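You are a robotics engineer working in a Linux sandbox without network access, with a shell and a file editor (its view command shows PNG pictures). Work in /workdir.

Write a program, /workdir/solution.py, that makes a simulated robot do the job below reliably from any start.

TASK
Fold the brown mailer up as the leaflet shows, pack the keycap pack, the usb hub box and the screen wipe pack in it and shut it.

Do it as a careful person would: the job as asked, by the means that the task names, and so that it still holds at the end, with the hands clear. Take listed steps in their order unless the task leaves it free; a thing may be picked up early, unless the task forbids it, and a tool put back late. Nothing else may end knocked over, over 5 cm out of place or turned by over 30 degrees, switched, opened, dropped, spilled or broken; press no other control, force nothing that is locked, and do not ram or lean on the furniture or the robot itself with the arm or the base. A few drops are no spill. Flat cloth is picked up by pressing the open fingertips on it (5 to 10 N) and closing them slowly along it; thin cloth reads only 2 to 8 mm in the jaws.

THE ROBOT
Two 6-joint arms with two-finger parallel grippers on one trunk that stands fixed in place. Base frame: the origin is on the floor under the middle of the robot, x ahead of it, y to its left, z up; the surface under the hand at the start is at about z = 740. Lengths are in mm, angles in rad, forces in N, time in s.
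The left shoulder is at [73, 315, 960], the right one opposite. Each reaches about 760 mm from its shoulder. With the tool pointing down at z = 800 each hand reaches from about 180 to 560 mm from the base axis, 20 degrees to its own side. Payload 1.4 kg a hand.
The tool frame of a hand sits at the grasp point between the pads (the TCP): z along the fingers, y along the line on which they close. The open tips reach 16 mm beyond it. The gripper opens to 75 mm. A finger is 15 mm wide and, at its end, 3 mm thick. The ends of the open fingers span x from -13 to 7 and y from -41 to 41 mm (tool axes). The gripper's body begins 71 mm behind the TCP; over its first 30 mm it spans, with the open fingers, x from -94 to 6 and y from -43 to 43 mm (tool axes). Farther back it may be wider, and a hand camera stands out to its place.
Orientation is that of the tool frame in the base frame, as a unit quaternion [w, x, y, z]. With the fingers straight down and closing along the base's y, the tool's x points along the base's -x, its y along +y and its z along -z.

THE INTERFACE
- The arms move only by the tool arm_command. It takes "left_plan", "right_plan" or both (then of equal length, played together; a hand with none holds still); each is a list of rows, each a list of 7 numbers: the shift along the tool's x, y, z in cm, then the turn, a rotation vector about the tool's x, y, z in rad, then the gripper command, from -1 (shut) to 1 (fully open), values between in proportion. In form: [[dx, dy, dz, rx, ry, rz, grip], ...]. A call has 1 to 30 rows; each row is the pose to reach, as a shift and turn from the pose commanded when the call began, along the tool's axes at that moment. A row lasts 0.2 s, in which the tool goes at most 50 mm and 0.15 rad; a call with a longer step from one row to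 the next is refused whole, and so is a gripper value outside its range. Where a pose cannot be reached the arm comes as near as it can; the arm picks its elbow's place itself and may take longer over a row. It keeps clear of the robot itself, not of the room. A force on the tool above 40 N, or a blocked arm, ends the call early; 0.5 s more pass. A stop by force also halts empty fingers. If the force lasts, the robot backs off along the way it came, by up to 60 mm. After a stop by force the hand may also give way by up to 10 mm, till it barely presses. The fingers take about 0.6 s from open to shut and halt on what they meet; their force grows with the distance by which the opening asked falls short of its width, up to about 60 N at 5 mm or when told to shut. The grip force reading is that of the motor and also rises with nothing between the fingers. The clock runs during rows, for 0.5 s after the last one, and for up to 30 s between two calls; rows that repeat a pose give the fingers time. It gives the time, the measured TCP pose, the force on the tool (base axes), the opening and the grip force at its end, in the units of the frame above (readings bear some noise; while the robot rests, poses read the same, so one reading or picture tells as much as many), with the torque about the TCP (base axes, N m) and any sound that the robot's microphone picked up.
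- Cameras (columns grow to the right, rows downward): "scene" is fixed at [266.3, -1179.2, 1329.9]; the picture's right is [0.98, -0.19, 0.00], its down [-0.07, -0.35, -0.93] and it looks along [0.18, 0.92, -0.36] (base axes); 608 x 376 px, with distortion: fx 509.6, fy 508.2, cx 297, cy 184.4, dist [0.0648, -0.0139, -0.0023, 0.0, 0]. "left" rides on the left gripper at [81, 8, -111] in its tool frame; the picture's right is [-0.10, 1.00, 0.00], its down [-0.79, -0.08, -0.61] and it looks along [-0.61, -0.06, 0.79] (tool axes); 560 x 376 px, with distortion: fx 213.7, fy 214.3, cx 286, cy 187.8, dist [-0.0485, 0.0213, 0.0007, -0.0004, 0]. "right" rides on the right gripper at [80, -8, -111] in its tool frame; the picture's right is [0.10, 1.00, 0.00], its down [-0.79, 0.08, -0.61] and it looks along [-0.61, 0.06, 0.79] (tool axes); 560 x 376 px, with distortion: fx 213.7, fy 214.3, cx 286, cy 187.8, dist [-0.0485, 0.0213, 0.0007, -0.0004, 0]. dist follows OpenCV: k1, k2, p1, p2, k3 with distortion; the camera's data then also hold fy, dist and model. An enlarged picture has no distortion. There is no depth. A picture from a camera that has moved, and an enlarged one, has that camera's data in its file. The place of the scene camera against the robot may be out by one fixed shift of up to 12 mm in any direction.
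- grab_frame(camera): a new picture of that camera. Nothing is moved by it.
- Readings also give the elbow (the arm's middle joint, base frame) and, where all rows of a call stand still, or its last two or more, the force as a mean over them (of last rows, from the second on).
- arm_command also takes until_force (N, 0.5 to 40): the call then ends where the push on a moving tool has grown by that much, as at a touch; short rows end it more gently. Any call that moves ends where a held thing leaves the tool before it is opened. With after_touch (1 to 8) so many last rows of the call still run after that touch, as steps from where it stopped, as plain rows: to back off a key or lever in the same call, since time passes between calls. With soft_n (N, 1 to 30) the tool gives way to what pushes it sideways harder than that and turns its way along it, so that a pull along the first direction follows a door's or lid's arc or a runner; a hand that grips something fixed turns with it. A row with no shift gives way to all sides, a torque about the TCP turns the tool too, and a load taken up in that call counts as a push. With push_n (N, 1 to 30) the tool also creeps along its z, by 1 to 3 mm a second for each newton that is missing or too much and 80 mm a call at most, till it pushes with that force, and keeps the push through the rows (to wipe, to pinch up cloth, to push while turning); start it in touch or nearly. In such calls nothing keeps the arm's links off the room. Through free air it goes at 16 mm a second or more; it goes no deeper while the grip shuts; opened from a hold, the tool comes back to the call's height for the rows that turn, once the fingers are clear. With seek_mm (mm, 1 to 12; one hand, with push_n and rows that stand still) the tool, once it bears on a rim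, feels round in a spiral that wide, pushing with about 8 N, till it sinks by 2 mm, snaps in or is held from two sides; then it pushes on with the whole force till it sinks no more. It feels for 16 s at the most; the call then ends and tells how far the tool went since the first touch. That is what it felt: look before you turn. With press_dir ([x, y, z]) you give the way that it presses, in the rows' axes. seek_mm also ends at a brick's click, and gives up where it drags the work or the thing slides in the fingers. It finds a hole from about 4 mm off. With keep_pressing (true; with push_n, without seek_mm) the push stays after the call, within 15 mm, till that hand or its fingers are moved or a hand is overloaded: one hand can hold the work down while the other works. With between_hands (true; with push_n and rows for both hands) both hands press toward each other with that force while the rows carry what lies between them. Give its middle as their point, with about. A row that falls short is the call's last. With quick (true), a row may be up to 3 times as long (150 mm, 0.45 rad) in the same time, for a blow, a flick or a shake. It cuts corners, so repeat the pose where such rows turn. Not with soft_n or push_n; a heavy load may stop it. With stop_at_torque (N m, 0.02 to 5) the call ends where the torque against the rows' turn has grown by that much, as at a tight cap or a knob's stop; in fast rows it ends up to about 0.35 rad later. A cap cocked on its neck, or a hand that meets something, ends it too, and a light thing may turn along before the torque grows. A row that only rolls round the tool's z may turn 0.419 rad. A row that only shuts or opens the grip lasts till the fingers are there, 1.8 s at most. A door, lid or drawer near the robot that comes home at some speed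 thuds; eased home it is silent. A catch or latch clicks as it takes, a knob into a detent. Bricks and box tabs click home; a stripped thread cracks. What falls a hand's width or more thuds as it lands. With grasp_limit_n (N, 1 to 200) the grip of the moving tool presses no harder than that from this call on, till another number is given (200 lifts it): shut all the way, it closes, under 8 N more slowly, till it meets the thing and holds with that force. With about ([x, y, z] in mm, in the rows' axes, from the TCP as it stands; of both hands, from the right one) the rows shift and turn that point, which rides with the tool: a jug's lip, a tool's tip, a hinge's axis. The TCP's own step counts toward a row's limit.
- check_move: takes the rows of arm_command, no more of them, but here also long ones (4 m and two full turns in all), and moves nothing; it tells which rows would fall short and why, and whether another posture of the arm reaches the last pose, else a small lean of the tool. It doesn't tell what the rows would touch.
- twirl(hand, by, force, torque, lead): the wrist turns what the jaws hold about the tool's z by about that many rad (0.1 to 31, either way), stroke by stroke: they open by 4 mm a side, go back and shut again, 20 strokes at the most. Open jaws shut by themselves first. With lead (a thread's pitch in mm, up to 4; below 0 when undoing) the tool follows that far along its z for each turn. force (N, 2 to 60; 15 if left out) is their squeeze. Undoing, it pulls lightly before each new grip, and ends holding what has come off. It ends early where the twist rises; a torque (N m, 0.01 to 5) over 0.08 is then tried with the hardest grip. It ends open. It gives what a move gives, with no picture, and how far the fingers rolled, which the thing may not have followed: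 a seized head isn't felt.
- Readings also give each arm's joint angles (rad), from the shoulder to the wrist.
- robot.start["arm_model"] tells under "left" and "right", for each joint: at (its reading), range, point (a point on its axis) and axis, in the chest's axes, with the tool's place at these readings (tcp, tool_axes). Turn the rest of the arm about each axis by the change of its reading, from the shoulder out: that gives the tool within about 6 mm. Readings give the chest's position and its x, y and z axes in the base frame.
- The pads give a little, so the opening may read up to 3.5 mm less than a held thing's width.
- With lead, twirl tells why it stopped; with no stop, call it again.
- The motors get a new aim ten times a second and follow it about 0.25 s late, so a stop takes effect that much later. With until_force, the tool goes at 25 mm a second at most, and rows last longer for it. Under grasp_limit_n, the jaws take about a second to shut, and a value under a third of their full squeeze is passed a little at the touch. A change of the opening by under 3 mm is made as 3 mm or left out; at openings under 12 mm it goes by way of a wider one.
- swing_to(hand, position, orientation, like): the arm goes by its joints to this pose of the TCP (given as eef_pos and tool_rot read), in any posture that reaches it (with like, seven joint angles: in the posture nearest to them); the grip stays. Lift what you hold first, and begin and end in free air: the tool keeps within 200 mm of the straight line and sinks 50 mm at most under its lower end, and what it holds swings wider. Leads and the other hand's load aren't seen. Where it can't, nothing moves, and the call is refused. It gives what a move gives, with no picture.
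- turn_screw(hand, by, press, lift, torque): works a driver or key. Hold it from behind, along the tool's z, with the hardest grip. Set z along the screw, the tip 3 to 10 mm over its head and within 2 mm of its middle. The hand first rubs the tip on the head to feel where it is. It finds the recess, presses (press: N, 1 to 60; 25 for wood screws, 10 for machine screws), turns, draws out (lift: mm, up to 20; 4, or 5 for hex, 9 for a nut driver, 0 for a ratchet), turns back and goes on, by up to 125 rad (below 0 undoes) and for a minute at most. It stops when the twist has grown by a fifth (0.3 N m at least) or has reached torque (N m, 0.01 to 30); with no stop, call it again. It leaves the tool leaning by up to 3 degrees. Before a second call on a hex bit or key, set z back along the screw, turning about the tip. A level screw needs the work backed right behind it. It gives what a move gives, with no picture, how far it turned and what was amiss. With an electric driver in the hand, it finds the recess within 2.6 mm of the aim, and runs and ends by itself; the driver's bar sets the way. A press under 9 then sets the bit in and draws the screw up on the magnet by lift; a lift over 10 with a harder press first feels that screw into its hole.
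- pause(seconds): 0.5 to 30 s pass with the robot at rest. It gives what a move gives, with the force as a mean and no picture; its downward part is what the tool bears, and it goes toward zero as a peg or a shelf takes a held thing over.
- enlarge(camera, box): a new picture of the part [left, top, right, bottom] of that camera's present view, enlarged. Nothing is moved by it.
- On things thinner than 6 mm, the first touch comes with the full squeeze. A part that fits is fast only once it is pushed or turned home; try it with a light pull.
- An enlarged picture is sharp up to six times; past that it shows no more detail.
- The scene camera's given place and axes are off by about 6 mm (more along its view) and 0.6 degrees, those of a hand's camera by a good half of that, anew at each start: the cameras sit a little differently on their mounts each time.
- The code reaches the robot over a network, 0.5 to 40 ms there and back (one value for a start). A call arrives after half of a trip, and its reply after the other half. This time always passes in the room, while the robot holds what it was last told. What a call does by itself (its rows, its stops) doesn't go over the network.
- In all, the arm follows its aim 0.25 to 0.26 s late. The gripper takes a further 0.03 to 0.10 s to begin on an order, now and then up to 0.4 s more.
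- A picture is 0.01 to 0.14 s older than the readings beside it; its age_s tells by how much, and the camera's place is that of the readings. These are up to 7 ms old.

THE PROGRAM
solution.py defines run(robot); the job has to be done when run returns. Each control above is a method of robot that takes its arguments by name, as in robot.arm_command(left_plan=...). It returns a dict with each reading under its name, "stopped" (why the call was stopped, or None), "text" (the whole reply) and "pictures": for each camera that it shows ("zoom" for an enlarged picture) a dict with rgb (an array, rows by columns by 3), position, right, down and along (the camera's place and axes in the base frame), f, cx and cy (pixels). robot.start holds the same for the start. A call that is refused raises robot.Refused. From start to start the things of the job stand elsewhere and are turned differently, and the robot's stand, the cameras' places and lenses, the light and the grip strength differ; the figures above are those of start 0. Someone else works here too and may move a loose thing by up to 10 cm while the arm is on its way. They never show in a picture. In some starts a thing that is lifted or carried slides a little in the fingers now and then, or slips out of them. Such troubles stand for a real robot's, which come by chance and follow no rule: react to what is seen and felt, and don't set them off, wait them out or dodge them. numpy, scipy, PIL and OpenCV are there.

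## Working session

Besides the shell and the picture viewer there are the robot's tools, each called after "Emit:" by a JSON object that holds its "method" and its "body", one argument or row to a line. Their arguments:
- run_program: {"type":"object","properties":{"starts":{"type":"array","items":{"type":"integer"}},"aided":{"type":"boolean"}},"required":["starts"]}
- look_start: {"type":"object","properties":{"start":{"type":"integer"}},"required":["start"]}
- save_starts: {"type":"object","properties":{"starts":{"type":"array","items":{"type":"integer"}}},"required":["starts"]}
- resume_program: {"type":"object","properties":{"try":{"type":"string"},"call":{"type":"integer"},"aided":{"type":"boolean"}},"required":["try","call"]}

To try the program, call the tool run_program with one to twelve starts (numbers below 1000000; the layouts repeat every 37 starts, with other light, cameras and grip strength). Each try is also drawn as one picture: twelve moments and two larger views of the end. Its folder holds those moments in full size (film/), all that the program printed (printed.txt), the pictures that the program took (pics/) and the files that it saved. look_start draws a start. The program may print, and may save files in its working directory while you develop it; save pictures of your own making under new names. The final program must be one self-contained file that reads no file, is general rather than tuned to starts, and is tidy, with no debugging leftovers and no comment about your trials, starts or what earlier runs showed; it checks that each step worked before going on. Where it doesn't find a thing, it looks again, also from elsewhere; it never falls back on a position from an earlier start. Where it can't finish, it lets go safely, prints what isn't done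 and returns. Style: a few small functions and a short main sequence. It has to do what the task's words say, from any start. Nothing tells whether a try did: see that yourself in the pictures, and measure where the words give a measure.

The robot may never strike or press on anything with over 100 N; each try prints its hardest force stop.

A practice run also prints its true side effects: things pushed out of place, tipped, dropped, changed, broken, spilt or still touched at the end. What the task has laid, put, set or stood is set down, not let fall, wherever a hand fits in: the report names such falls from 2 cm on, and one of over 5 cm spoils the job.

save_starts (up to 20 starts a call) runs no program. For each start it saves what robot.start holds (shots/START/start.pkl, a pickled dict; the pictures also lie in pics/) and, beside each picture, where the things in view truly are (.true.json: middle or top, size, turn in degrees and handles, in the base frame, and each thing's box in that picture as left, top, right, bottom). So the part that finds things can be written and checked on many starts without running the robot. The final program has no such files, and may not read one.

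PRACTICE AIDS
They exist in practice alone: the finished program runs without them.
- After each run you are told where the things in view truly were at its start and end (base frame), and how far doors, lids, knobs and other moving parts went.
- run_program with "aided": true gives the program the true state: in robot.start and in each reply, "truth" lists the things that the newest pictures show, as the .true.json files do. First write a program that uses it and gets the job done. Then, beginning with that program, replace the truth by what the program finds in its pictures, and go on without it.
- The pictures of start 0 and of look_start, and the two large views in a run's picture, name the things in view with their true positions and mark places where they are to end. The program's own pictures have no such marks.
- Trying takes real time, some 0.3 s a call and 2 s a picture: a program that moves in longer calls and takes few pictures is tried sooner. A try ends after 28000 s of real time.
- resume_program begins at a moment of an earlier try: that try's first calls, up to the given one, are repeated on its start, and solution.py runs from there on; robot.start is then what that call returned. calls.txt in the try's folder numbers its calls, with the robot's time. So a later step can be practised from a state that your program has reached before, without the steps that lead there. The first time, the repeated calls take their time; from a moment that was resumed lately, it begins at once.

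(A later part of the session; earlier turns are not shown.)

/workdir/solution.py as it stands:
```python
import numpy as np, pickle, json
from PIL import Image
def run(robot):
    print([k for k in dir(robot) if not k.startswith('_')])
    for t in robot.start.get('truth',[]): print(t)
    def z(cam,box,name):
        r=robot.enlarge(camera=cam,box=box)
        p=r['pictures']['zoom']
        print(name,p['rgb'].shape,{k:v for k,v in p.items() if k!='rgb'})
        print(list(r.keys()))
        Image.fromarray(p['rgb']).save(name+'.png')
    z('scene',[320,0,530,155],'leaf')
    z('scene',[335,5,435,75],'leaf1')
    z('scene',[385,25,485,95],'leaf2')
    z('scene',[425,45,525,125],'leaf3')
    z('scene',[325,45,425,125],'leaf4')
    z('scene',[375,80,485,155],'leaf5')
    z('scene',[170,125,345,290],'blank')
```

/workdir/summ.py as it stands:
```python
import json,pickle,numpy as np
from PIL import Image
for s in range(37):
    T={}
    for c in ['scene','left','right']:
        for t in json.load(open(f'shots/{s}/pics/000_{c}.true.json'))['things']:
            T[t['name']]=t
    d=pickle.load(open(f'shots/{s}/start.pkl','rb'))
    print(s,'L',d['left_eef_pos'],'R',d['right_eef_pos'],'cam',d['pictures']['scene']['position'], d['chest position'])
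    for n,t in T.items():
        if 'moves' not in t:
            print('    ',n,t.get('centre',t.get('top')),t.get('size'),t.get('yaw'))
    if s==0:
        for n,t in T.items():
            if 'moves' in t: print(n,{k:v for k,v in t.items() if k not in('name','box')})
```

View /workdir/runs/003_start12/film.png

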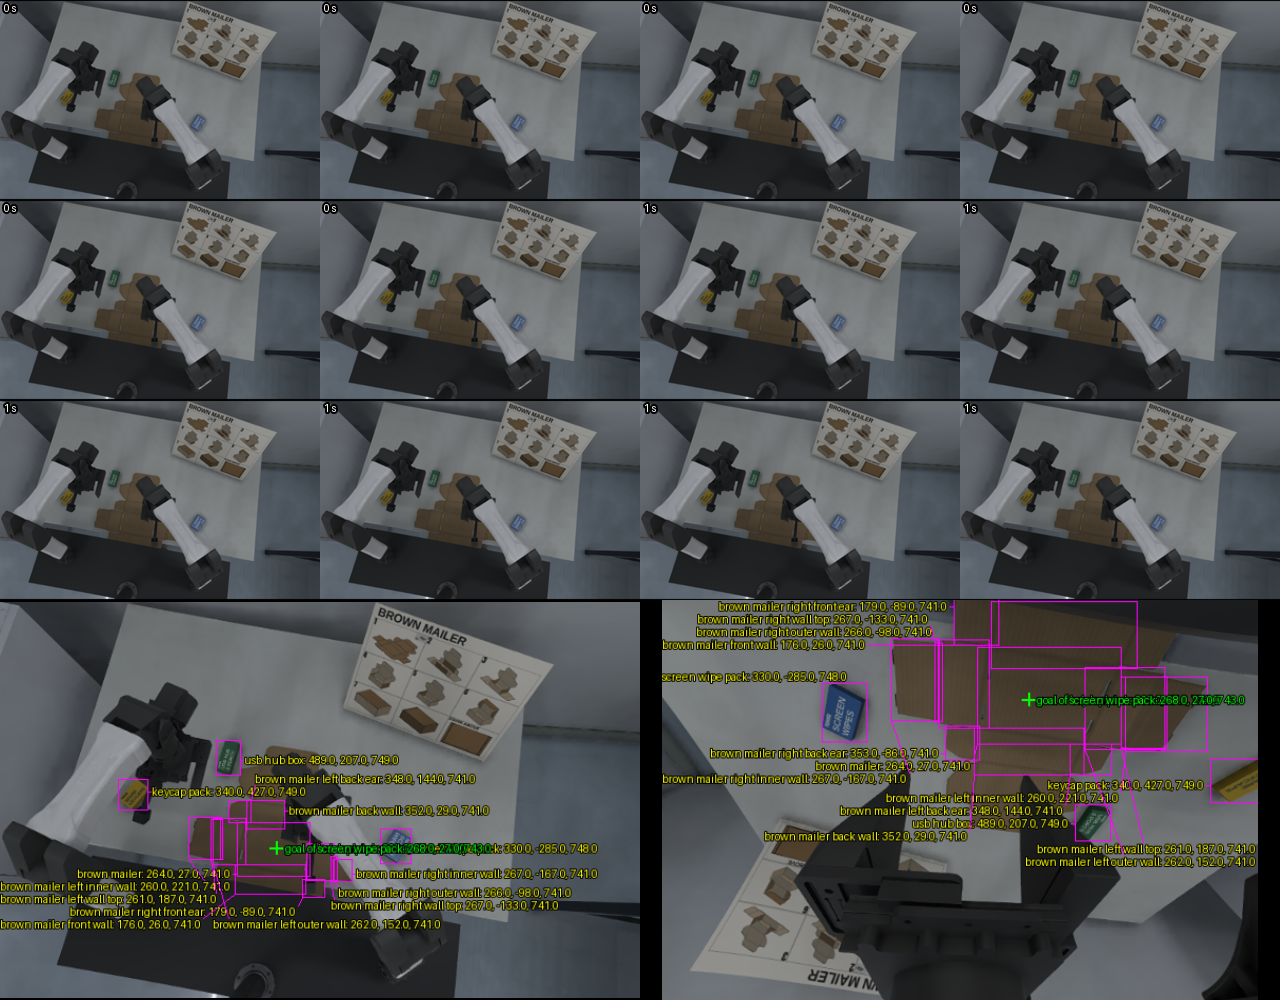

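```bash
cd /workdir
cat > lib0.py <<'E'
import numpy as np, pickle, time, cv2
from scipy.spatial.transform import Rotation as Rot, Slerp
from PIL import Image
np.set_printoptions(precision=2,suppress=True,linewidth=200)
def q2R(q): return Rot.from_quat([q[1],q[2],q[3],q[0]]).as_matrix()
def R2q(R):
    q=Rot.from_matrix(R).as_quat(); return [float(q[3]),float(q[0]),float(q[1]),float(q[2])]
def rv(v): return Rot.from_rotvec(v).as_matrix()
def vr(R): return Rot.from_matrix(R).as_rotvec()
def Rx(d): return rv([np.radians(d),0,0])
def Ry(d): return rv([0,np.radians(d),0])
def Rz(d): return rv([0,0,np.radians(d)])
DOWN=np.diag([-1.,1,-1])
class Bot:
    def __init__(s,robot):
        s.r=robot; s.last=robot.start; s.log=[]
        s.cmd={h:[np.array(robot.start[h+'_eef_pos'],float),q2R(robot.start[h+'_tool_rot']),robot.start[h+'_width']] for h in('left','right')}
    def pose(s,h): return np.array(s.last[h+'_eef_pos']),q2R(s.last[h+'_tool_rot'])
    def note(s,r,tag=''):
        if 'left_eef_pos' in r: s.last=r
        s.log.append(dict(tag=tag,cmd=pickle.loads(pickle.dumps(s.cmd)),read={k:v for k,v in s.last.items() if k not in('pictures','text','truth')},truth=r.get('truth'),pics=r.get('pictures')))
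        return r
    def show(s,h,tag=''):
        p,R=s.pose(h);c=s.cmd[h]
        print(tag,h[0],'t%.1f'%s.last['t'],'cmd',c[0],'err',p-c[0],'rot',np.degrees(vr(R@c[1].T)),'F',s.last[h+'_contact_force'],'w',s.last[h+'_width'],s.last['stopped'] or '')
    def move(s,speed=30,turn=0.13,hold=0,**kw):
        tg={h:kw.pop(h) for h in('left','right') if h in kw}
        n=1
        for h,(p,R,w) in tg.items():
            n=max(n,np.linalg.norm(p-s.cmd[h][0])/speed,np.linalg.norm(vr(R@s.cmd[h][1].T))/turn)
        n=int(np.ceil(n));paths={}
        for h,(p,R,w) in tg.items():
            p0,R0,w0=s.cmd[h];d=vr(R@R0.T)
            paths[h]=[(p0+(np.array(p)-p0)*k/n,rv(d*k/n)@R0,w) for k in list(range(1,n+1))+[n]*hold]
        return s.play(paths,**kw)
    def play(s,paths,**kw):
        n=len(list(paths.values())[0])
        for i in range(0,n,30):
            a={}
            for h,P in paths.items():
                p0,R0,_=s.cmd[h]
                a[h+'_plan']=[[*map(float,R0.T@(p-p0)/10),*map(float,vr(R0.T@R)),float(np.clip(w/37.5-1,-1,1))] for p,R,w in P[i:i+30]]
            r=s.r.arm_command(**a,**kw)
            for h,P in paths.items(): s.cmd[h]=list(P[i:i+30][-1])
            s.note(r,'move')
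            if r['stopped']: print('STOP',r['stopped']);break
        return r
    def swing(s,h,p,R):
        r=s.r.swing_to(hand=h,position=[float(x) for x in p],orientation=R2q(R))
        s.cmd[h][0]=np.array(p,float);s.cmd[h][1]=R
        return s.note(r,'swing')
    def grab(s,c,tag=''): return s.note(s.r.grab_frame(camera=c),tag)['pictures'][c]
    def zoom(s,c,box,tag=''): return s.note(s.r.enlarge(camera=c,box=[int(b) for b in box]),tag)['pictures']['zoom']
    def zoom_at(s,P,half,tag=''):
        c=s.scene;d=np.array(P)-c['position'];z=d@c['along']
        x=c['cx']+c['f']*(d@c['right'])/z;y=c['cy']+c['f']*(d@c['down'])/z;h=c['f']*half/z
        return s.zoom('scene',[max(0,x-1.6*h),max(0,y-h),min(608,x+1.6*h),min(376,y+h)],tag)
    def save(s): pickle.dump(s.log,open('log.pkl','wb'))
E
cat > e1.py <<'E'
def run(robot):
    b=Bot(robot); b.scene=robot.start['pictures']['scene']
    try:
        t=time.time()
        r=b.move(left=(np.array([250,400,1000.]),DOWN,75),right=(np.array([380,-150,880.]),DOWN,75))
        print(r['text'],list(r['pictures']),list(r),time.time()-t);b.show('left');b.show('right')
        b.zoom_at([400,-150,950],110,'side');b.zoom_at([390,-150,900],50,'side')
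        b.move(right=(np.array([380,-150,880.]),Rz(70)@DOWN,75));b.show('right')
        b.zoom_at([380,-150,950],110,'front');b.zoom_at([380,-150,900],50,'front')
        b.move(right=(np.array([380,-150,880.]),Rz(70)@DOWN,35));b.show('right')
        b.zoom_at([380,-150,900],50,'front');b.grab('right')
        b.move(right=(np.array([380,-150,880.]),Rz(70)@DOWN,0));b.show('right')
        b.zoom_at([380,-150,900],50,'front');b.grab('right')
        b.move(right=(np.array([380,-150,880.]),Rz(-32)@DOWN,0));b.show('right')
        b.zoom_at([400,-150,950],110,'side');b.zoom_at([390,-150,900],50,'side')
        b.move(right=(np.array([420,-20,920.]),Ry(12)@DOWN,75));b.show('right')
        b.grab('right')
        b.move(right=(np.array([540,0,900.]),Ry(-5)@DOWN,75));b.show('right')
        b.grab('right')
        print(b.last['text'])
        print(robot.check_move(right_plan=[[-30,0,0,0,0,0,1]])['text'])
        print(robot.pause(seconds=0.5)['text'])
        print(time.time()-t)
    finally: b.save()
E
cat lib0.py e1.py > solution.py
```

```text
(no output)
```

Emit:
{"method": "run_program", "body": {
  "starts": [14],
  "aided": true
}}

```text
start 14: the program ran to its end; ended at 12 s after 21 calls; force stops 0; side effects: none; picture: runs/004_start14/film.png
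truly, at the start (base frame, mm): brown mailer middle [391.0, -1.0, 741.0], turned -85.0 degrees; keycap pack middle [450.0, 319.0, 749.0], turned -15.0 degrees; brown mailer inside top [395.0, -1.0, 743.0], turned -85.0 degrees; usb hub box middle [552.0, 203.0, 749.0], turned -135.0 degrees; screen wipe pack middle [459.0, -332.0, 748.0], turned -82.0 degrees; brown mailer right front ear middle [314.0, -123.0, 741.0], turned to -0.0 degrees (shut 90.0, open 0.0); brown mailer right outer wall middle [402.0, -126.0, 741.0], turned to -0.0 degrees (shut 90.0, open 0.0); brown mailer front wall middle [304.0, -9.0, 741.0], turned to -0.0 degrees (shut 90.0, open 0.0); brown mailer right wall top middle [404.0, -161.0, 741.0], turned to 0.0 degrees (shut 90.0, open 0.0); brown mailer right inner wall middle [407.0, -195.0, 741.0], turned to 0.0 degrees (shut 90.0, open 0.0); brown mailer right back ear middle [487.0, -109.0, 741.0], turned to 0.0 degrees (shut 90.0, open 0.0); brown mailer back wall middle [479.0, 6.0, 741.0], turned to -0.0 degrees (shut 90.0, open 0.0); brown mailer left front ear middle [295.0, 106.0, 741.0], turned to -0.0 degrees (shut 90.0, open 0.0); brown mailer left outer wall middle [381.0, 123.0, 741.0], turned to -0.0 degrees (shut 90.0, open 0.0); brown mailer right lid wing middle [574.0, -92.0, 741.0], turned to 0.0 degrees (shut 90.0, open 0.0); brown mailer left wall top middle [378.0, 158.0, 741.0], turned to 0.0 degrees (shut 90.0, open 0.0)
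truly, at the end (base frame, mm): brown mailer middle [391.0, -1.0, 741.0], turned -85.0 degrees; keycap pack middle [450.0, 319.0, 749.0], turned -15.0 degrees; brown mailer inside top [395.0, -1.0, 743.0], turned -85.0 degrees; usb hub box middle [552.0, 203.0, 749.0], turned -135.0 degrees; screen wipe pack middle [459.0, -332.0, 748.0], turned -82.0 degrees; brown mailer right outer wall middle [402.0, -126.0, 741.0], turned to -0.0 degrees (shut 90.0, open 0.0); brown mailer back wall middle [479.0, 6.0, 741.0], turned to -0.0 degrees (shut 90.0, open 0.0); brown mailer right back ear middle [487.0, -109.0, 741.0], turned to 0.0 degrees (shut 90.0, open 0.0); brown mailer right wall top middle [404.0, -161.0, 741.0], turned to 0.0 degrees (shut 90.0, open 0.0); brown mailer front wall middle [304.0, -9.0, 741.0], turned to -0.0 degrees (shut 90.0, open 0.0); brown mailer right front ear middle [314.0, -123.0, 741.0], turned to -0.0 degrees (shut 90.0, open 0.0); brown mailer right inner wall middle [407.0, -195.0, 741.0], turned to 0.0 degrees (shut 90.0, open 0.0); brown mailer lid middle [565.0, 13.0, 741.0], turned to -0.0 degrees (shut 90.0, open 0.0); brown mailer right lid wing middle [574.0, -92.0, 741.0], turned to 0.0 degrees (shut 90.0, open 0.0); brown mailer left outer wall middle [381.0, 123.0, 741.0], turned to -0.0 degrees (shut 90.0, open 0.0); brown mailer left back ear middle [468.0, 120.0, 741.0], turned to 0.0 degrees (shut 90.0, open 0.0)
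truly, parts that move: brown mailer right front ear turns from 90 (shut) to 0 (open) degrees: -0 at the start, -0 to -0 on the way, -0 at the end; brown mailer right outer wall turns from 90 (shut) to 0 (open) degrees: -0 at the start, -0 to -0 on the way, -0 at the end; brown mailer front wall turns from 90 (shut) to 0 (open) degrees: -0 at the start, -0 to -0 on the way, -0 at the end; brown mailer right wall top turns from 90 (shut) to 0 (open) degrees: 0 at the start, 0 to 0 on the way, 0 at the end; brown mailer right inner wall turns from 90 (shut) to 0 (open) degrees: 0 at the start, 0 to 0 on the way, 0 at the end; brown mailer right back ear turns from 90 (shut) to 0 (open) degrees: 0 at the start, 0 to 0 on the way, 0 at the end; brown mailer back wall turns from 90 (shut) to 0 (open) degrees: -0 at the start, -0 to -0 on the way, -0 at the end; brown mailer left front ear turns from 90 (shut) to 0 (open) degrees: -0 at the start, -0 to -0 on the way, -0 at the end
1.  -3.5  0.3] rot [-0.93  0.33 -2.59] F [5.9, 1.6, 0.8] w 75.1 
 r t4.9 cmd [ 380. -150.  880.] err [ 2.  -4.   0.1] rot [-0.84  0.39 -1.1 ] F [5.9, 2.7, 1.6] w 35.1 
 r t5.8 cmd [ 380. -150.  880.] err [ 1.8 -4.1  0. ] rot [-0.9   0.49 -1.19] F [5.9, 2.1, 1.3] w 0.0 
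 r t9.2 cmd [ 380. -150.  880.] err [-3.5 -1.4 -7.4] rot [-1.24  1.91  2.82] F [7.8, 2.8, -0.1] w 0.0 
 r t10.5 cmd [420. -20. 920.] err [ -5.3 -36.1  -7.2] rot [ -0.1   -6.57 -10.85] F [-10.9, -5.4, -2.2] w 75.1 
 r t11.3 cmd [540.   0. 900.] err [-123.   -56.7   12. ] rot [  1.03  10.72 -10.42] F [-12.6, -6.9, -3.5] w 75.1 
t: 11.3
left_eef_pos: [248.5, 400.1, 999.6]
left_tool_rot: [-0.011, 0.003, 1.0, -0.01]
left_contact_force: [4.7, 3.3, 3.4]
left_wrist_torque: [-0.09, 0.08, -0.07]
left_width: 75.1
left_finger_force: 0.1
left_joint angles: [-0.41, -0.045, 0.0, 1.796, 1.419, 1.562, -0.417]
left_elbow: [67.0, 303.0, 1224.1]
right_eef_pos: [417.0, -56.7, 912.0]
right_tool_rot: [-0.05, 0.091, 0.995, 0.005]
right_contact_force: [-12.6, -6.9, -3.5]
right_wrist_torque: [0.07, 0.01, -0.09]
right_width: 75.1
right_finger_force: 0.1
right_joint angles: [0.508, 0.932, 0.0, 0.761, 1.525, 1.504, 0.686]
right_elbow: [262.9, -186.9, 1117.1]
right hand out of reach, approached as far as the arm can: row 1 (row 1: joint 4 at its end (1 is at the shoulder); short by 12.0 mm and 0.017 rad)
right joints allow a turn about the tool's z of: [1.396, 0.0]
chest position: [-0.0, 0.0, 959.9]
chest axes: [[1.0, 0.0, 0.0], [0.0, 1.0, 0.0], [0.0, 0.0, 1.0]]
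right hand would fall short: row 1 (row 1: joint 4 at its end (1 is at the shoulder); short by 297.0 mm and 0.0 rad; no clear posture reaches the last pose from here)
t: 12.3
left_eef_pos: [248.5, 400.1, 999.6]
left_tool_rot: [-0.011, 0.003, 1.0, -0.01]
left_contact_force: [5.4, 3.2, 2.9]
left_mean force: [4.77, 4.05, 3.19]
left_wrist_torque: [-0.13, 0.06, -0.07]
left_width: 75.1
left_finger_force: 0.1
left_joint angles: [-0.41, -0.045, 0.0, 1.796, 1.419, 1.562, -0.417]
left_elbow: [67.0, 303.0, 1224.1]
right_eef_pos: [418.1, -56.6, 912.1]
right_tool_rot: [-0.049, 0.09, 0.995, 0.006]
right_contact_force: [-13.3, -7.4, -3.3]
right_mean force: [-13.18, -7.18, -3.04]
right_wrist_torque: [0.04, 0.01, -0.07]
right_width: 75.1
right_finger_force: 0.0
right_joint angles: [0.508, 0.935, 0.0, 0.756, 1.525, 1.504, 0.684]
right_elbow: [262.9, -186.9, 1117.1]
chest position: [-0.0, 0.0, 959.9]
chest axes: [[1.0, 0.0, 0.0], [0.0, 1.0, 0.0], [0.0, 0.0, 1.0]]
9.709373950958252
```

```bash
cd /workdir && head -c 2500 runs/004_start14/printed.txt; ls runs/004_start14/pics; cat > mont.py <<'E'
import sys,glob,numpy as np
from PIL import Image,ImageDraw
def mont(files,out,cols=3,gain=1.5,scale=1):
    ims=[]
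    for f in files:
        im=Image.open(f).convert('RGB');a=np.array(im).astype(float)
        a=255*np.clip(a*gain/255,0,1)**0.8
        c=Image.new('RGB',(608,378));c.paste(Image.fromarray(a.astype('uint8')));ImageDraw.Draw(c).text((3,3),f.split('/')[-1],fill=(255,255,0))
        ims.append(np.array(c))
    while len(ims)%cols: ims.append(ims[0]*0)
    im=Image.fromarray(np.vstack([np.hstack(ims[i:i+cols]) for i in range(0,len(ims),cols)]))
    if scale!=1: im=im.resize((int(im.width*scale),int(im.height*scale)),Image.LANCZOS)
    im.save(out)
if __name__=='__main__':
    run=sorted(glob.glob('runs/*'))[-1] if sys.argv[1]=='-' else glob.glob('runs/%03d_*'%int(sys.argv[1]))[0]
    fs=[f for f in sorted(glob.glob(run+'/pics/*.png')) if '/000_' not in f]
    sel=eval('fs'+sys.argv[2]) if len(sys.argv)>2 else fs
    print(run,len(fs),len(sel))
    mont(sel,'v/m.png',cols=int(sys.argv[3]) if len(sys.argv)>3 else 3,scale=float(sys.argv[4]) if len(sys.argv)>4 else 1)
E
python3 mont.py - '[:]'
```

```text
t: 1.4
left_eef_pos: [247.6, 400.2, 1000.0]
left_tool_rot: [-0.013, 0.008, 1.0, -0.011]
left_contact_force: [4.7, 2.5, 3.3]
left_wrist_torque: [-0.09, 0.1, -0.13]
left_width: 75.1
left_finger_force: 0.0
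left_joint angles: [-0.412, -0.045, 0.0, 1.796, 1.424, 1.562, -0.429]
left_elbow: [67.0, 303.0, 1224.1]
right_eef_pos: [375.4, -148.6, 887.0]
right_tool_rot: [0.001, 0.006, 1.0, -0.005]
right_contact_force: [-1.6, 0.6, 1.5]
right_wrist_torque: [-0.1, 0.13, -0.11]
right_width: 75.1
right_finger_force: 0.0
right_joint angles: [0.401, 0.501, 0.0, 1.567, 1.077, 1.581, 0.414]
right_elbow: [194.9, -243.0, 1192.0]
left joints allow a turn about the tool's z of: [1.745, -2.618]
right joints allow a turn about the tool's z of: [1.571, -2.443]
chest position: [-0.0, 0.0, 959.9]
chest axes: [[1.0, 0.0, 0.0], [0.0, 1.0, 0.0], [0.0, 0.0, 1.0]] [] ['stopped', 'text', 't', 'left_eef_pos', 'left_tool_rot', 'left_contact_force', 'left_wrist_torque', 'left_width', 'left_finger_force', 'left_joint angles', 'left_elbow', 'right_eef_pos', 'right_tool_rot', 'right_contact_force', 'right_wrist_torque', 'right_width', 'right_finger_force', 'right_joint angles', 'right_elbow', "left joints allow a turn about the tool's z of", "right joints allow a turn about the tool's z of", 'chest position', 'chest axes', 'truth', 'pictures'] 0.6028170585632324
 l t1.4 cmd [ 250.  400. 1000.] err [-2.4  0.2  0. ] rot [-1.26  1.49 -0.92] F [4.7, 2.5, 3.3] w 75.1 
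 r t1.4 cmd [ 380. -150.  880.] err [-4.6  1.4  7. ] rot [-0.57 -0.11 -0.69] F [-1.6, 0.6, 1.5] w 75.1 
 r t3.9 cmd [ 380. -150.  880.] err [ 1.  -3.5  0.3] rot [-0.93  0.33 -2.59] F [5.9, 1.6, 0.8] w 75.1 
 r t4.9 cmd [ 380. -150.  880.] err [ 2.  -4.   0.1] rot [-0.84  0.39 -1.1 ] F [5.9, 2.7, 1.6] w 35.1 
 r t5.8 cmd [ 380. -150.  880.] err [ 1.8 -4.1  0. ] rot [-0.9   0.49 -1.19] F [5.9, 2.1, 1.3] w 0.0 
 r t9.2 cmd [ 380. -150.  880.] err [-3.5 -1.4 -7.4] rot [-1.24  1.91  2.82] F [7.8, 2.8, -0.1] w 0.0 
 r t10.5 cmd [420. -20. 920.] err [ -5.3 -36.1  -7.2] rot [ -0.1   -6.57 -10.85] F [-10.9, -5.4, -2.2] w 75.1 
 r t11.3 cmd [540.   0. 900.] err [-123.   -56.7   12. ] rot [  1.03  10.72 -10.42] F [-12.6, -6.9, -3.5] w 75.1 
t: 11.3
left_eef_pos: [248.5, 400.1, 999.6]
left_tool_rot: [-0.011, 0.003, 1.0, -0.01]
left_contact_force: [4.7, 3.3, 3.4]
left_wrist_torque: [-0.09, 0.08, -0.07]
left_width: 75.1
left_finger_force: 0.1
left_joint angles: [-0.41, -0.045, 0.0, 1.796, 1.419, 1.562, -0.417]
left_elbow: [67.0, 303.0, 1224.1]
right_ee000_left.json
000_left.png
000_right.json
000_right.png
000_scene.json
000_scene.png
002_zoom.json
002_zoom.png
003_zoom.json
003_zoom.png
005_zoom.json
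005_zoom.png
006_zoom.json
006_zoom.png
008_zoom.json
008_zoom.png
009_right.json
009_right.png
012_zoom.json
012_zoom.png
013_right.json
013_right.png
015_zoom.json
015_zoom.png
016_zoom.json
016_zoom.png
018_right.json
018_right.png
021_right.json
021_right.png
runs/004_start14 12 12
```

View /workdir/v/m.png

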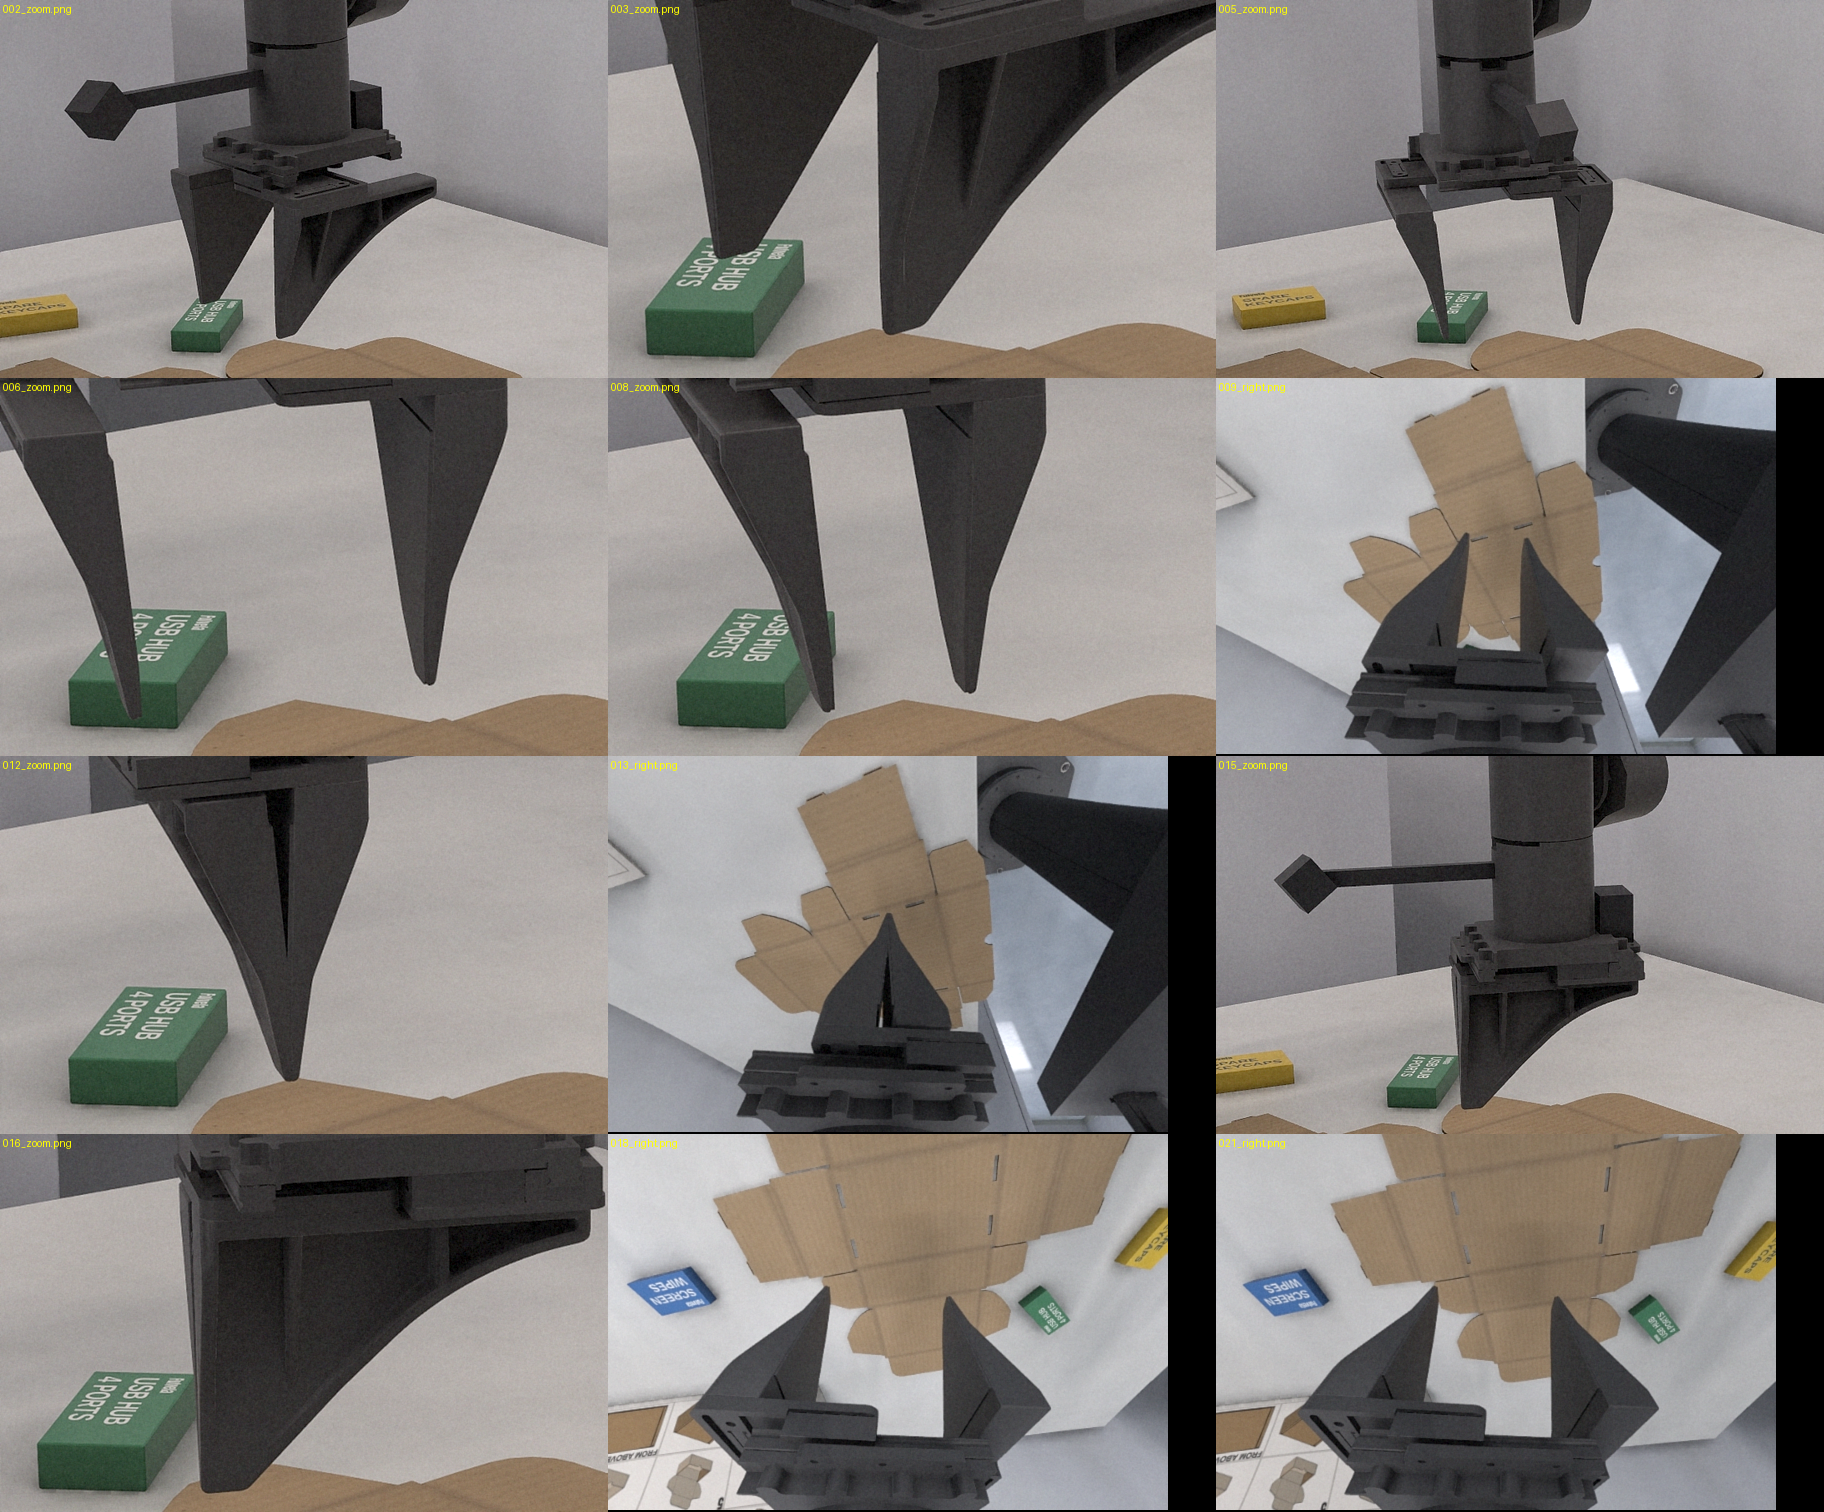

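```bash
cd /workdir && cat > k0.py <<'E'
from lib0 import *
for s in [0,5,14]:
  d=pickle.load(open(f'shots/{s}/start.pkl','rb'))
  for h in('left','right'):
    m=d['arm_model'][h]
    q=np.array([0,0,0,np.pi/2,0,np.pi/2,0]);dq=q-m['at']
    R=np.eye(3);t=np.zeros(3);out=[]
    for j in range(7):
        a=np.array(m['axis'][j]);p=np.array(m['point'][j])
        if j==2: continue
        out.append(np.r_[R@p+t,R@a*100])
        Rj=rv(a*dq[j]);tj=p-Rj@p
        t=R@tj+t;R=R@Rj
    if s==0: print(np.array(out))
    print(h,R@m['tcp']+t,((R@np.array(m['tool_axes']).T)*100).ravel())
E
python3 k0.py
```

```text
[[  60.    300.    -40.9     0.      0.   -100.  ]
 [  80.    299.98    0.     -0.    100.      0.  ]
 [  80.02  299.96  264.03   -0.    100.      0.  ]
 [ 324.96  300.    324.02   -0.    100.      0.  ]
 [ 398.95  300.03  363.56    0.      0.    100.  ]
 [ 434.26  300.01  324.06 -100.     -0.     -0.01]]
left [565.26 300.01 280.1 ] [   0.      0.    100.     -0.01  100.      0.   -100.     -0.      0.01]
[[  60.   -300.    -40.9     0.      0.    100.  ]
 [  80.01 -300.03    0.     -0.01  100.      0.  ]
 [  79.98 -299.98  263.95   -0.01  100.      0.  ]
 [ 325.02 -299.97  323.94   -0.01  100.      0.  ]
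 [ 399.   -299.95  363.47   -0.01   -0.   -100.  ]
 [ 434.33 -300.04  323.94  100.      0.01   -0.01]]
right [ 565.23 -299.96  279.85] [  -0.02   -0.01  100.     -0.    100.      0.01 -100.     -0.     -0.01]
left [565.27 299.89 280.06] [   0.01    0.01  100.      0.    100.     -0.02 -100.      0.      0.01]
right [ 565.4  -299.95  279.94] [  -0.    0.  100.   -0.  100.    0. -100.    0.    0.]
left [565.3  300.03 279.89] [  -0.01   -0.    100.      0.01  100.      0.01 -100.      0.01   -0.02]
right [ 565.25 -300.02  280.01] [  -0.01    0.    100.      0.    100.     -0.   -100.     -0.     -0.02]
```

```bash
cd /workdir && cat >> lib0.py <<'E'
SIDE={'left':1,'right':-1}
TOOL0=np.array([[0,0,1.],[0,1,0],[-1,0,0]])
L1,L2,A2=264.,np.hypot(245,60),np.arctan2(60,245)
def rx(a): return rv([a,0,0])
def ry(a): return rv([0,a,0])
def rz(a): return rv([0,0,a])
def to_a(h,q):
    s=SIDE[h]; return np.array([-s*q[0],q[1],q[3]-np.pi/2,q[4],s*(q[5]-np.pi/2),-s*q[6]])
def to_q(h,a):
    s=SIDE[h]; return [float(x) for x in(-s*a[0],a[1],0,a[2]+np.pi/2,a[3],s*a[4]+np.pi/2,-s*a[5])]
def chain(h,a):
    p=np.array([60,300.*SIDE[h],960]);R=np.eye(3);P=[];A=[]
    for ang,ax,off in zip(a,(2,1,1,1,2,0),([20,0,0],[0,0,264],[245,0,60],[74,0,0],[0,0,0],[166.3,0,-44])):
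        P.append(p);A.append(R[:,ax]);R=R@rv(np.eye(3)[ax]*ang);p=p+R@off
    return p,R@TOOL0,np.array(P),np.array(A)
def fk(h,a): return chain(h,a)[:2]
def jac(h,a):
    p,R,P,A=chain(h,a); return np.vstack([np.cross(A,p-P).T,A.T])
LO=np.array([-2.58,-1.535,0.035-np.pi/2,-1.535,-1.535,-2.059]);HI=np.array([2.58,2.059,3.054-np.pi/2,1.535,1.535,2.059])
def ik(h,p,R):
    W=p-166.3*R[:,2]-44*R[:,0]-[60,300*SIDE[h],960]
    a0=np.arctan2(W[1],W[0]);M=rz(-a0)@R@TOOL0.T
    pitch=np.arctan2(-M[2,0],M[0,0]);a4=np.arcsin(np.clip(M[1,0],-1,1));a5=np.arctan2(-M[1,2],M[1,1])
    if pitch<-np.pi/2: pitch+=2*np.pi
    r=np.hypot(W[0],W[1])-20-74*np.cos(pitch);z=W[2]+74*np.sin(pitch);d=np.hypot(r,z)
    if d>L1+L2: return None
    a1=np.arctan2(r,z)-np.arccos((L1**2+d*d-L2**2)/(2*L1*d))
    a2=np.pi/2+A2-np.arccos((L1**2+L2**2-d*d)/(2*L1*L2))
    return np.array([a0,a1,a2,pitch-a1-a2,a4,a5])
def margin(h,p,R):
    a=ik(h,p,R)
    if a is None: return -9
    return min(np.min(a-LO),np.min(HI-a),a[2]-(A2-np.pi/2)-0.25)
E
cat > k1.py <<'E'
from lib0 import *
L=pickle.load(open('runs/004_start14/log.pkl','rb'))
for l in L:
  if l['tag']=='move':
    for h in('left','right'):
        r=l['read'];a=to_a(h,r[h+'_joint angles']);p,R=fk(h,a)
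        ac=ik(h,*l['cmd'][h][:2]);ar=ik(h,np.array(r[h+'_eef_pos']),q2R(r[h+'_tool_rot']))
        print(h[0],p-r[h+'_eef_pos'],np.degrees(vr(R@q2R(r[h+'_tool_rot']).T)),None if ac is None else ((a-ac)*1000).round(),((ar-a)*1000).round())
# reach map with tool down at TCP z=760
for tilt in(0,15,30,45,60):
    print(tilt,[ (z,[r for r in range(0,800,10) if margin('right',np.array([60+r,-300,z]),Ry(-tilt)@DOWN)>0.05][-1]) for z in(760,820,880,940)])
E
python3 k1.py
```

```text
l [-0.18  0.08 -0.13] [ 0.02  0.05 -0.05] [  8.  20. -13.  26.  -9.  25.] [ 0. -0. -1.  0. -1. -1.]
r [ 0.27 -0.18  0.1 ] [-0.04  0.06 -0.06] [ 10. -18.  -1.  23. -10.  23.] [ 1. -2.  3. -2.  0. -0.]
l [ 0.31 -0.25 -0.06] [ 0.03  0.03 -0.05] [  6.  20. -13.  21.  -9.  13.] [ 2. -1.  0.  0. -1.  1.]
r [ 0.06 -0.04  0.18] [0.04 0.04 0.03] [ -9.  14. -20.  19. -10.  36.] [ 0. -0.  1. -1. -1.  1.]
l [ 0.31 -0.25 -0.06] [ 0.03  0.03 -0.05] [  6.  20. -13.  21.  -9.  13.] [ 2. -1.  0.  0. -1.  1.]
r [-0.17  0.14 -0.14] [-0.    0.01 -0.09] [ -9.  14. -18.  17.  -9.  12.] [-0. -0. -0.  0. -0. -2.]
l [ 0.31 -0.25 -0.06] [ 0.03  0.03 -0.05] [  6.  20. -13.  21.  -9.  13.] [ 2. -1.  0.  0. -1.  1.]
r [ 0.03  0.24 -0.04] [ 0.06 -0.08  0.01] [ -9.  14. -18.  17.  -9.  12.] [-0.  1. -2.  2. -0. -0.]
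l [ 0.31 -0.25  0.04] [ 0.03  0.03 -0.05] [  6.  20. -13.  21.  -9.  13.] [ 2. -1.  1. -0. -1.  1.]
r [ 0.07 -0.56 -0.22] [-0.01 -0.   -0.03] [  6.  36. -18.  21. -10. -42.] [ 1.  0. -1.  1.  0.  1.]
l [ 0.21 -0.25  0.04] [ 0.03  0.03 -0.05] [  6.  20. -13.  21.  -9.  13.] [ 2. -0.  1. -0. -1.  1.]
r [0.07 0.27 0.09] [-0.06  0.05 -0.04] None [-1. -3.  6. -4.  0. -1.]
l [ 0.21 -0.25  0.04] [ 0.03  0.03 -0.05] [  6.  20. -13.  21.  -9.  13.] [ 2. -0.  1. -0. -1.  1.]
r [0.04 0.01 0.32] [0.14 0.03 0.1 ] None [ 1.  0.  1. -0. -2.  3.]
0 [(760, 480), (820, 470), (880, 450), (940, 410)]
15 [(760, 540), (820, 530), (880, 520), (940, 490)]
30 [(760, 610), (820, 600), (880, 580), (940, 560)]
45 [(760, 660), (820, 660), (880, 650), (940, 630)]
60 [(760, 710), (820, 710), (880, 710), (940, 690)]/workdir/lib0.py:85: RuntimeWarning: invalid value encountered in arccos
  a1=np.arctan2(r,z)-np.arccos((L1**2+d*d-L2**2)/(2*L1*d))
/workdir/lib0.py:86: RuntimeWarning: invalid value encountered in arccos
  a2=np.pi/2+A2-np.arccos((L1**2+L2**2-d*d)/(2*L1*L2))
```

```bash
cd /workdir && cat > e2.py <<'E'
def run(robot):
    b=Bot(robot); b.scene=robot.start['pictures']['scene']
    try:
        b.move(left=(np.array([250,400,950.]),DOWN,75))
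        R=Rz(10)@Ry(-12)@DOWN;p=np.array([500,-20,850.])
        print(ik('right',p,R))
        b.swing('right',p,R);b.show('right');b.note(robot.pause(seconds=3));b.show('right')
        b.grab('right','full')
        for x in(60,210,360):
            for y in(0,90,180): b.zoom('right',[x,y,x+160,y+100],'tile')
        R=Rz(20)@Ry(-40)@DOWN;p=np.array([620,-20,820.])
        b.swing('right',p,R);b.show('right');b.note(robot.pause(seconds=3));b.show('right')
        b.grab('right','full2')
        for x in(60,210,360):
            for y in(90,180): b.zoom('right',[x,y,x+160,y+100],'tile2')
        R=Rz(30)@Ry(-12)@DOWN;p=np.array([440,-10,830.])
        a0=ik('right',p,R);print(a0)
        b.swing('right',p,R);b.show('right');b.grab('right','j')
        for j in range(6):
            for d in(.02,.04,.06,.05,.04,.02,0,-.02,-.04,-.02,0):
                a=a0.copy();a[j]+=d
                b.move(right=(*fk('right',a),75),hold=2)
                print(j,d,((to_a('right',b.last['right_joint angles'])-a)*1000).round(),b.last['right_contact_force'],b.last['right_wrist_torque'])
                if d in(.06,0,-.04): b.grab('right','j')
    finally: b.save()
E
cat lib0.py e2.py > solution.py
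```

```text
(no output)
```

Emit:
{"method": "run_program", "body": {
  "starts": [14],
  "aided": true
}}

```text
start 14: the program ran to its end; ended at 86 s after 114 calls; force stops 0; side effects: none; picture: runs/005_start14/film.png
truly, at the start (base frame, mm): brown mailer middle [391.0, -1.0, 741.0], turned -85.0 degrees; keycap pack middle [450.0, 319.0, 749.0], turned -15.0 degrees; brown mailer inside top [395.0, -1.0, 743.0], turned -85.0 degrees; usb hub box middle [552.0, 203.0, 749.0], turned -135.0 degrees; screen wipe pack middle [459.0, -332.0, 748.0], turned -82.0 degrees; brown mailer right front ear middle [314.0, -123.0, 741.0], turned to -0.0 degrees (shut 90.0, open 0.0); brown mailer right outer wall middle [402.0, -126.0, 741.0], turned to -0.0 degrees (shut 90.0, open 0.0); brown mailer front wall middle [304.0, -9.0, 741.0], turned to -0.0 degrees (shut 90.0, open 0.0); brown mailer right wall top middle [404.0, -161.0, 741.0], turned to 0.0 degrees (shut 90.0, open 0.0); brown mailer right inner wall middle [407.0, -195.0, 741.0], turned to 0.0 degrees (shut 90.0, open 0.0); brown mailer right back ear middle [487.0, -109.0, 741.0], turned to 0.0 degrees (shut 90.0, open 0.0); brown mailer back wall middle [479.0, 6.0, 741.0], turned to -0.0 degrees (shut 90.0, open 0.0); brown mailer left front ear middle [295.0, 106.0, 741.0], turned to -0.0 degrees (shut 90.0, open 0.0); brown mailer left outer wall middle [381.0, 123.0, 741.0], turned to -0.0 degrees (shut 90.0, open 0.0); brown mailer right lid wing middle [574.0, -92.0, 741.0], turned to 0.0 degrees (shut 90.0, open 0.0); brown mailer left wall top middle [378.0, 158.0, 741.0], turned to 0.0 degrees (shut 90.0, open 0.0)
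truly, at the end (base frame, mm): brown mailer middle [391.0, -1.0, 741.0], turned -85.0 degrees; keycap pack middle [450.0, 319.0, 749.0], turned -15.0 degrees; brown mailer inside top [395.0, -1.0, 743.0], turned -85.0 degrees; usb hub box middle [552.0, 203.0, 749.0], turned -135.0 degrees; screen wipe pack middle [459.0, -332.0, 748.0], turned -82.0 degrees; brown mailer back wall middle [479.0, 6.0, 741.0], turned to -0.0 degrees (shut 90.0, open 0.0); brown mailer right back ear middle [487.0, -109.0, 741.0], turned to 0.0 degrees (shut 90.0, open 0.0); brown mailer lid middle [565.0, 13.0, 741.0], turned to -0.0 degrees (shut 90.0, open 0.0); brown mailer right outer wall middle [402.0, -126.0, 741.0], turned to -0.0 degrees (shut 90.0, open 0.0); brown mailer left back ear middle [468.0, 120.0, 741.0], turned to 0.0 degrees (shut 90.0, open 0.0); brown mailer front wall middle [304.0, -9.0, 741.0], turned to -0.0 degrees (shut 90.0, open 0.0); brown mailer left outer wall middle [381.0, 123.0, 741.0], turned to -0.0 degrees (shut 90.0, open 0.0); brown mailer right lid wing middle [574.0, -92.0, 741.0], turned to 0.0 degrees (shut 90.0, open 0.0); brown mailer right wall top middle [404.0, -161.0, 741.0], turned to 0.0 degrees (shut 90.0, open 0.0); brown mailer left lid wing middle [556.0, 118.0, 741.0], turned to 0.0 degrees (shut 90.0, open 0.0); brown mailer right front ear middle [314.0, -123.0, 741.0], turned to -0.0 degrees (shut 90.0, open 0.0)
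truly, parts that move: brown mailer right front ear turns from 90 (shut) to 0 (open) degrees: -0 at the start, -0 to -0 on the way, -0 at the end; brown mailer right outer wall turns from 90 (shut) to 0 (open) degrees: -0 at the start, -0 to -0 on the way, -0 at the end; brown mailer front wall turns from 90 (shut) to 0 (open) degrees: -0 at the start, -0 to -0 on the way, -0 at the end; brown mailer right wall top turns from 90 (shut) to 0 (open) degrees: 0 at the start, 0 to 0 on the way, 0 at the end; brown mailer right inner wall turns from 90 (shut) to 0 (open) degrees: 0 at the start, 0 to 0 on the way, 0 at the end; brown mailer right back ear turns from 90 (shut) to 0 (open) degrees: 0 at the start, 0 to 0 on the way, 0 at the end; brown mailer back wall turns from 90 (shut) to 0 (open) degrees: -0 at the start, -0 to -0 on the way, -0 at the end; brown mailer left front ear turns from 90 (shut) to 0 (open) degrees: -0 at the start, -0 to -0 on the way, -0 at the end
 -0.07, 0.05]
3 0.02 [ -6.   1.  -7. -28.  -7. -10.] [4.9, 2.3, 0.4] [0.02, -0.16, 0.04]
3 0.04 [ -6.   1.  -7. -22.  -9. -10.] [3.7, 2.2, 0.8] [0.02, -0.13, -0.01]
3 0.06 [ -6.   1.  -7. -19.  -9. -10.] [3.4, 2.3, 0.0] [0.0, -0.12, 0.07]
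3 0.05 [ -6.   1.  -5.  -7.  -9. -10.] [5.6, 1.8, -0.1] [-0.06, -0.02, 0.03]
3 0.04 [ -6.   1.  -5.   1.  -9. -10.] [5.4, 3.1, 1.0] [-0.08, 0.0, 0.04]
3 0.02 [ -6.   1.  -7.  19.  -7. -10.] [2.9, 2.2, 0.9] [-0.09, 0.05, 0.03]
3 0 [ -6.   1.  -7.  17.  -7. -10.] [3.3, 1.4, 0.7] [-0.1, 0.06, 0.01]
3 -0.02 [ -6.   1.  -5.  12.  -7. -10.] [5.2, 3.7, 1.1] [-0.12, 0.08, 0.02]
3 -0.04 [ -6.   1.  -7.  23.  -7. -10.] [3.0, 0.8, 1.3] [-0.11, 0.07, 0.04]
3 -0.02 [ -6.   1.  -7.   3.  -7. -10.] [2.0, 1.5, 1.1] [-0.07, -0.03, 0.01]
3 0 [ -6.   1.  -7. -17.  -9. -10.] [4.2, 2.0, 0.9] [0.01, -0.07, 0.04]
4 0.02 [ -6.   2.  -9. -10. -15. -10.] [-0.1, -1.4, -1.4] [-0.04, -0.13, 0.03]
4 0.04 [ -6.   1.  -7. -11. -17. -10.] [4.3, 2.0, 0.8] [-0.06, -0.1, 0.03]
4 0.06 [ -6.   1.  -7. -11. -16.  -8.] [3.1, 0.4, 0.8] [-0.07, -0.1, 0.05]
4 0.05 [ -6.   1.  -7. -10.  -6. -10.] [1.4, -0.5, 0.3] [0.04, -0.11, 0.04]
4 0.04 [ -6.   1.  -7. -11.   2. -10.] [0.8, 0.6, 0.8] [0.09, -0.05, 0.06]
4 0.02 [ -6.   1.  -5. -11.  11. -10.] [4.9, 2.2, 1.4] [0.09, 0.02, 0.06]
4 0 [ -6.   1.  -7. -11.  14. -10.] [1.5, 0.7, 0.9] [0.14, -0.02, 0.05]
4 -0.02 [ -6.   1.  -7. -11.  15. -10.] [2.4, -0.1, 0.3] [0.16, -0.06, 0.12]
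4 -0.04 [ -6.   1.  -7. -11.  16. -10.] [1.8, 0.2, 1.3] [0.16, -0.04, 0.08]
4 -0.02 [ -6.   1.  -7. -11.  -3. -10.] [1.5, -0.2, 0.7] [0.03, -0.1, 0.03]
4 0 [ -6.   1.  -7. -11. -16. -10.] [3.4, 2.0, 0.4] [-0.06, -0.1, 0.03]
5 0.02 [ -6.   1.  -7. -11. -12. -16.] [2.3, 1.9, 0.4] [-0.03, -0.1, 0.07]
5 0.04 [ -6.   1.  -7. -11. -12. -11.] [4.0, 1.6, 0.3] [-0.04, -0.06, 0.08]
5 0.06 [ -6.   1.  -5. -11. -12. -12.] [4.7, 3.5, 0.9] [-0.06, -0.05, 0.04]
5 0.05 [ -6.   1.  -7. -11. -12.  -4.] [-0.2, -0.4, 0.9] [0.02, -0.15, -0.04]
5 0.04 [ -6.   1.  -7. -11. -10.   6.] [-0.2, -1.1, 0.2] [0.01, -0.12, -0.09]
5 0.02 [ -6.   1.  -7. -11. -12.  14.] [1.2, 0.1, 0.4] [0.01, -0.09, -0.1]
5 0 [ -6.   1.  -7. -11. -12.  18.] [1.4, 1.2, 0.1] [-0.01, -0.06, -0.1]
5 -0.02 [ -6.   1.  -7. -11. -12.  14.] [0.0, 0.3, 0.3] [0.03, -0.12, -0.12]
5 -0.04 [ -6.   1.  -7. -11. -12.  15.] [1.8, 0.1, -0.1] [-0.02, -0.05, -0.12]
5 -0.02 [ -6.   1.  -7. -11. -12.  -4.] [0.0, 0.3, -0.4] [0.02, -0.11, 0.03]
5 0 [ -6.   1.  -2. -11. -12. -11.] [5.1, 3.1, 1.0] [-0.06, -0.07, 0.1]
```

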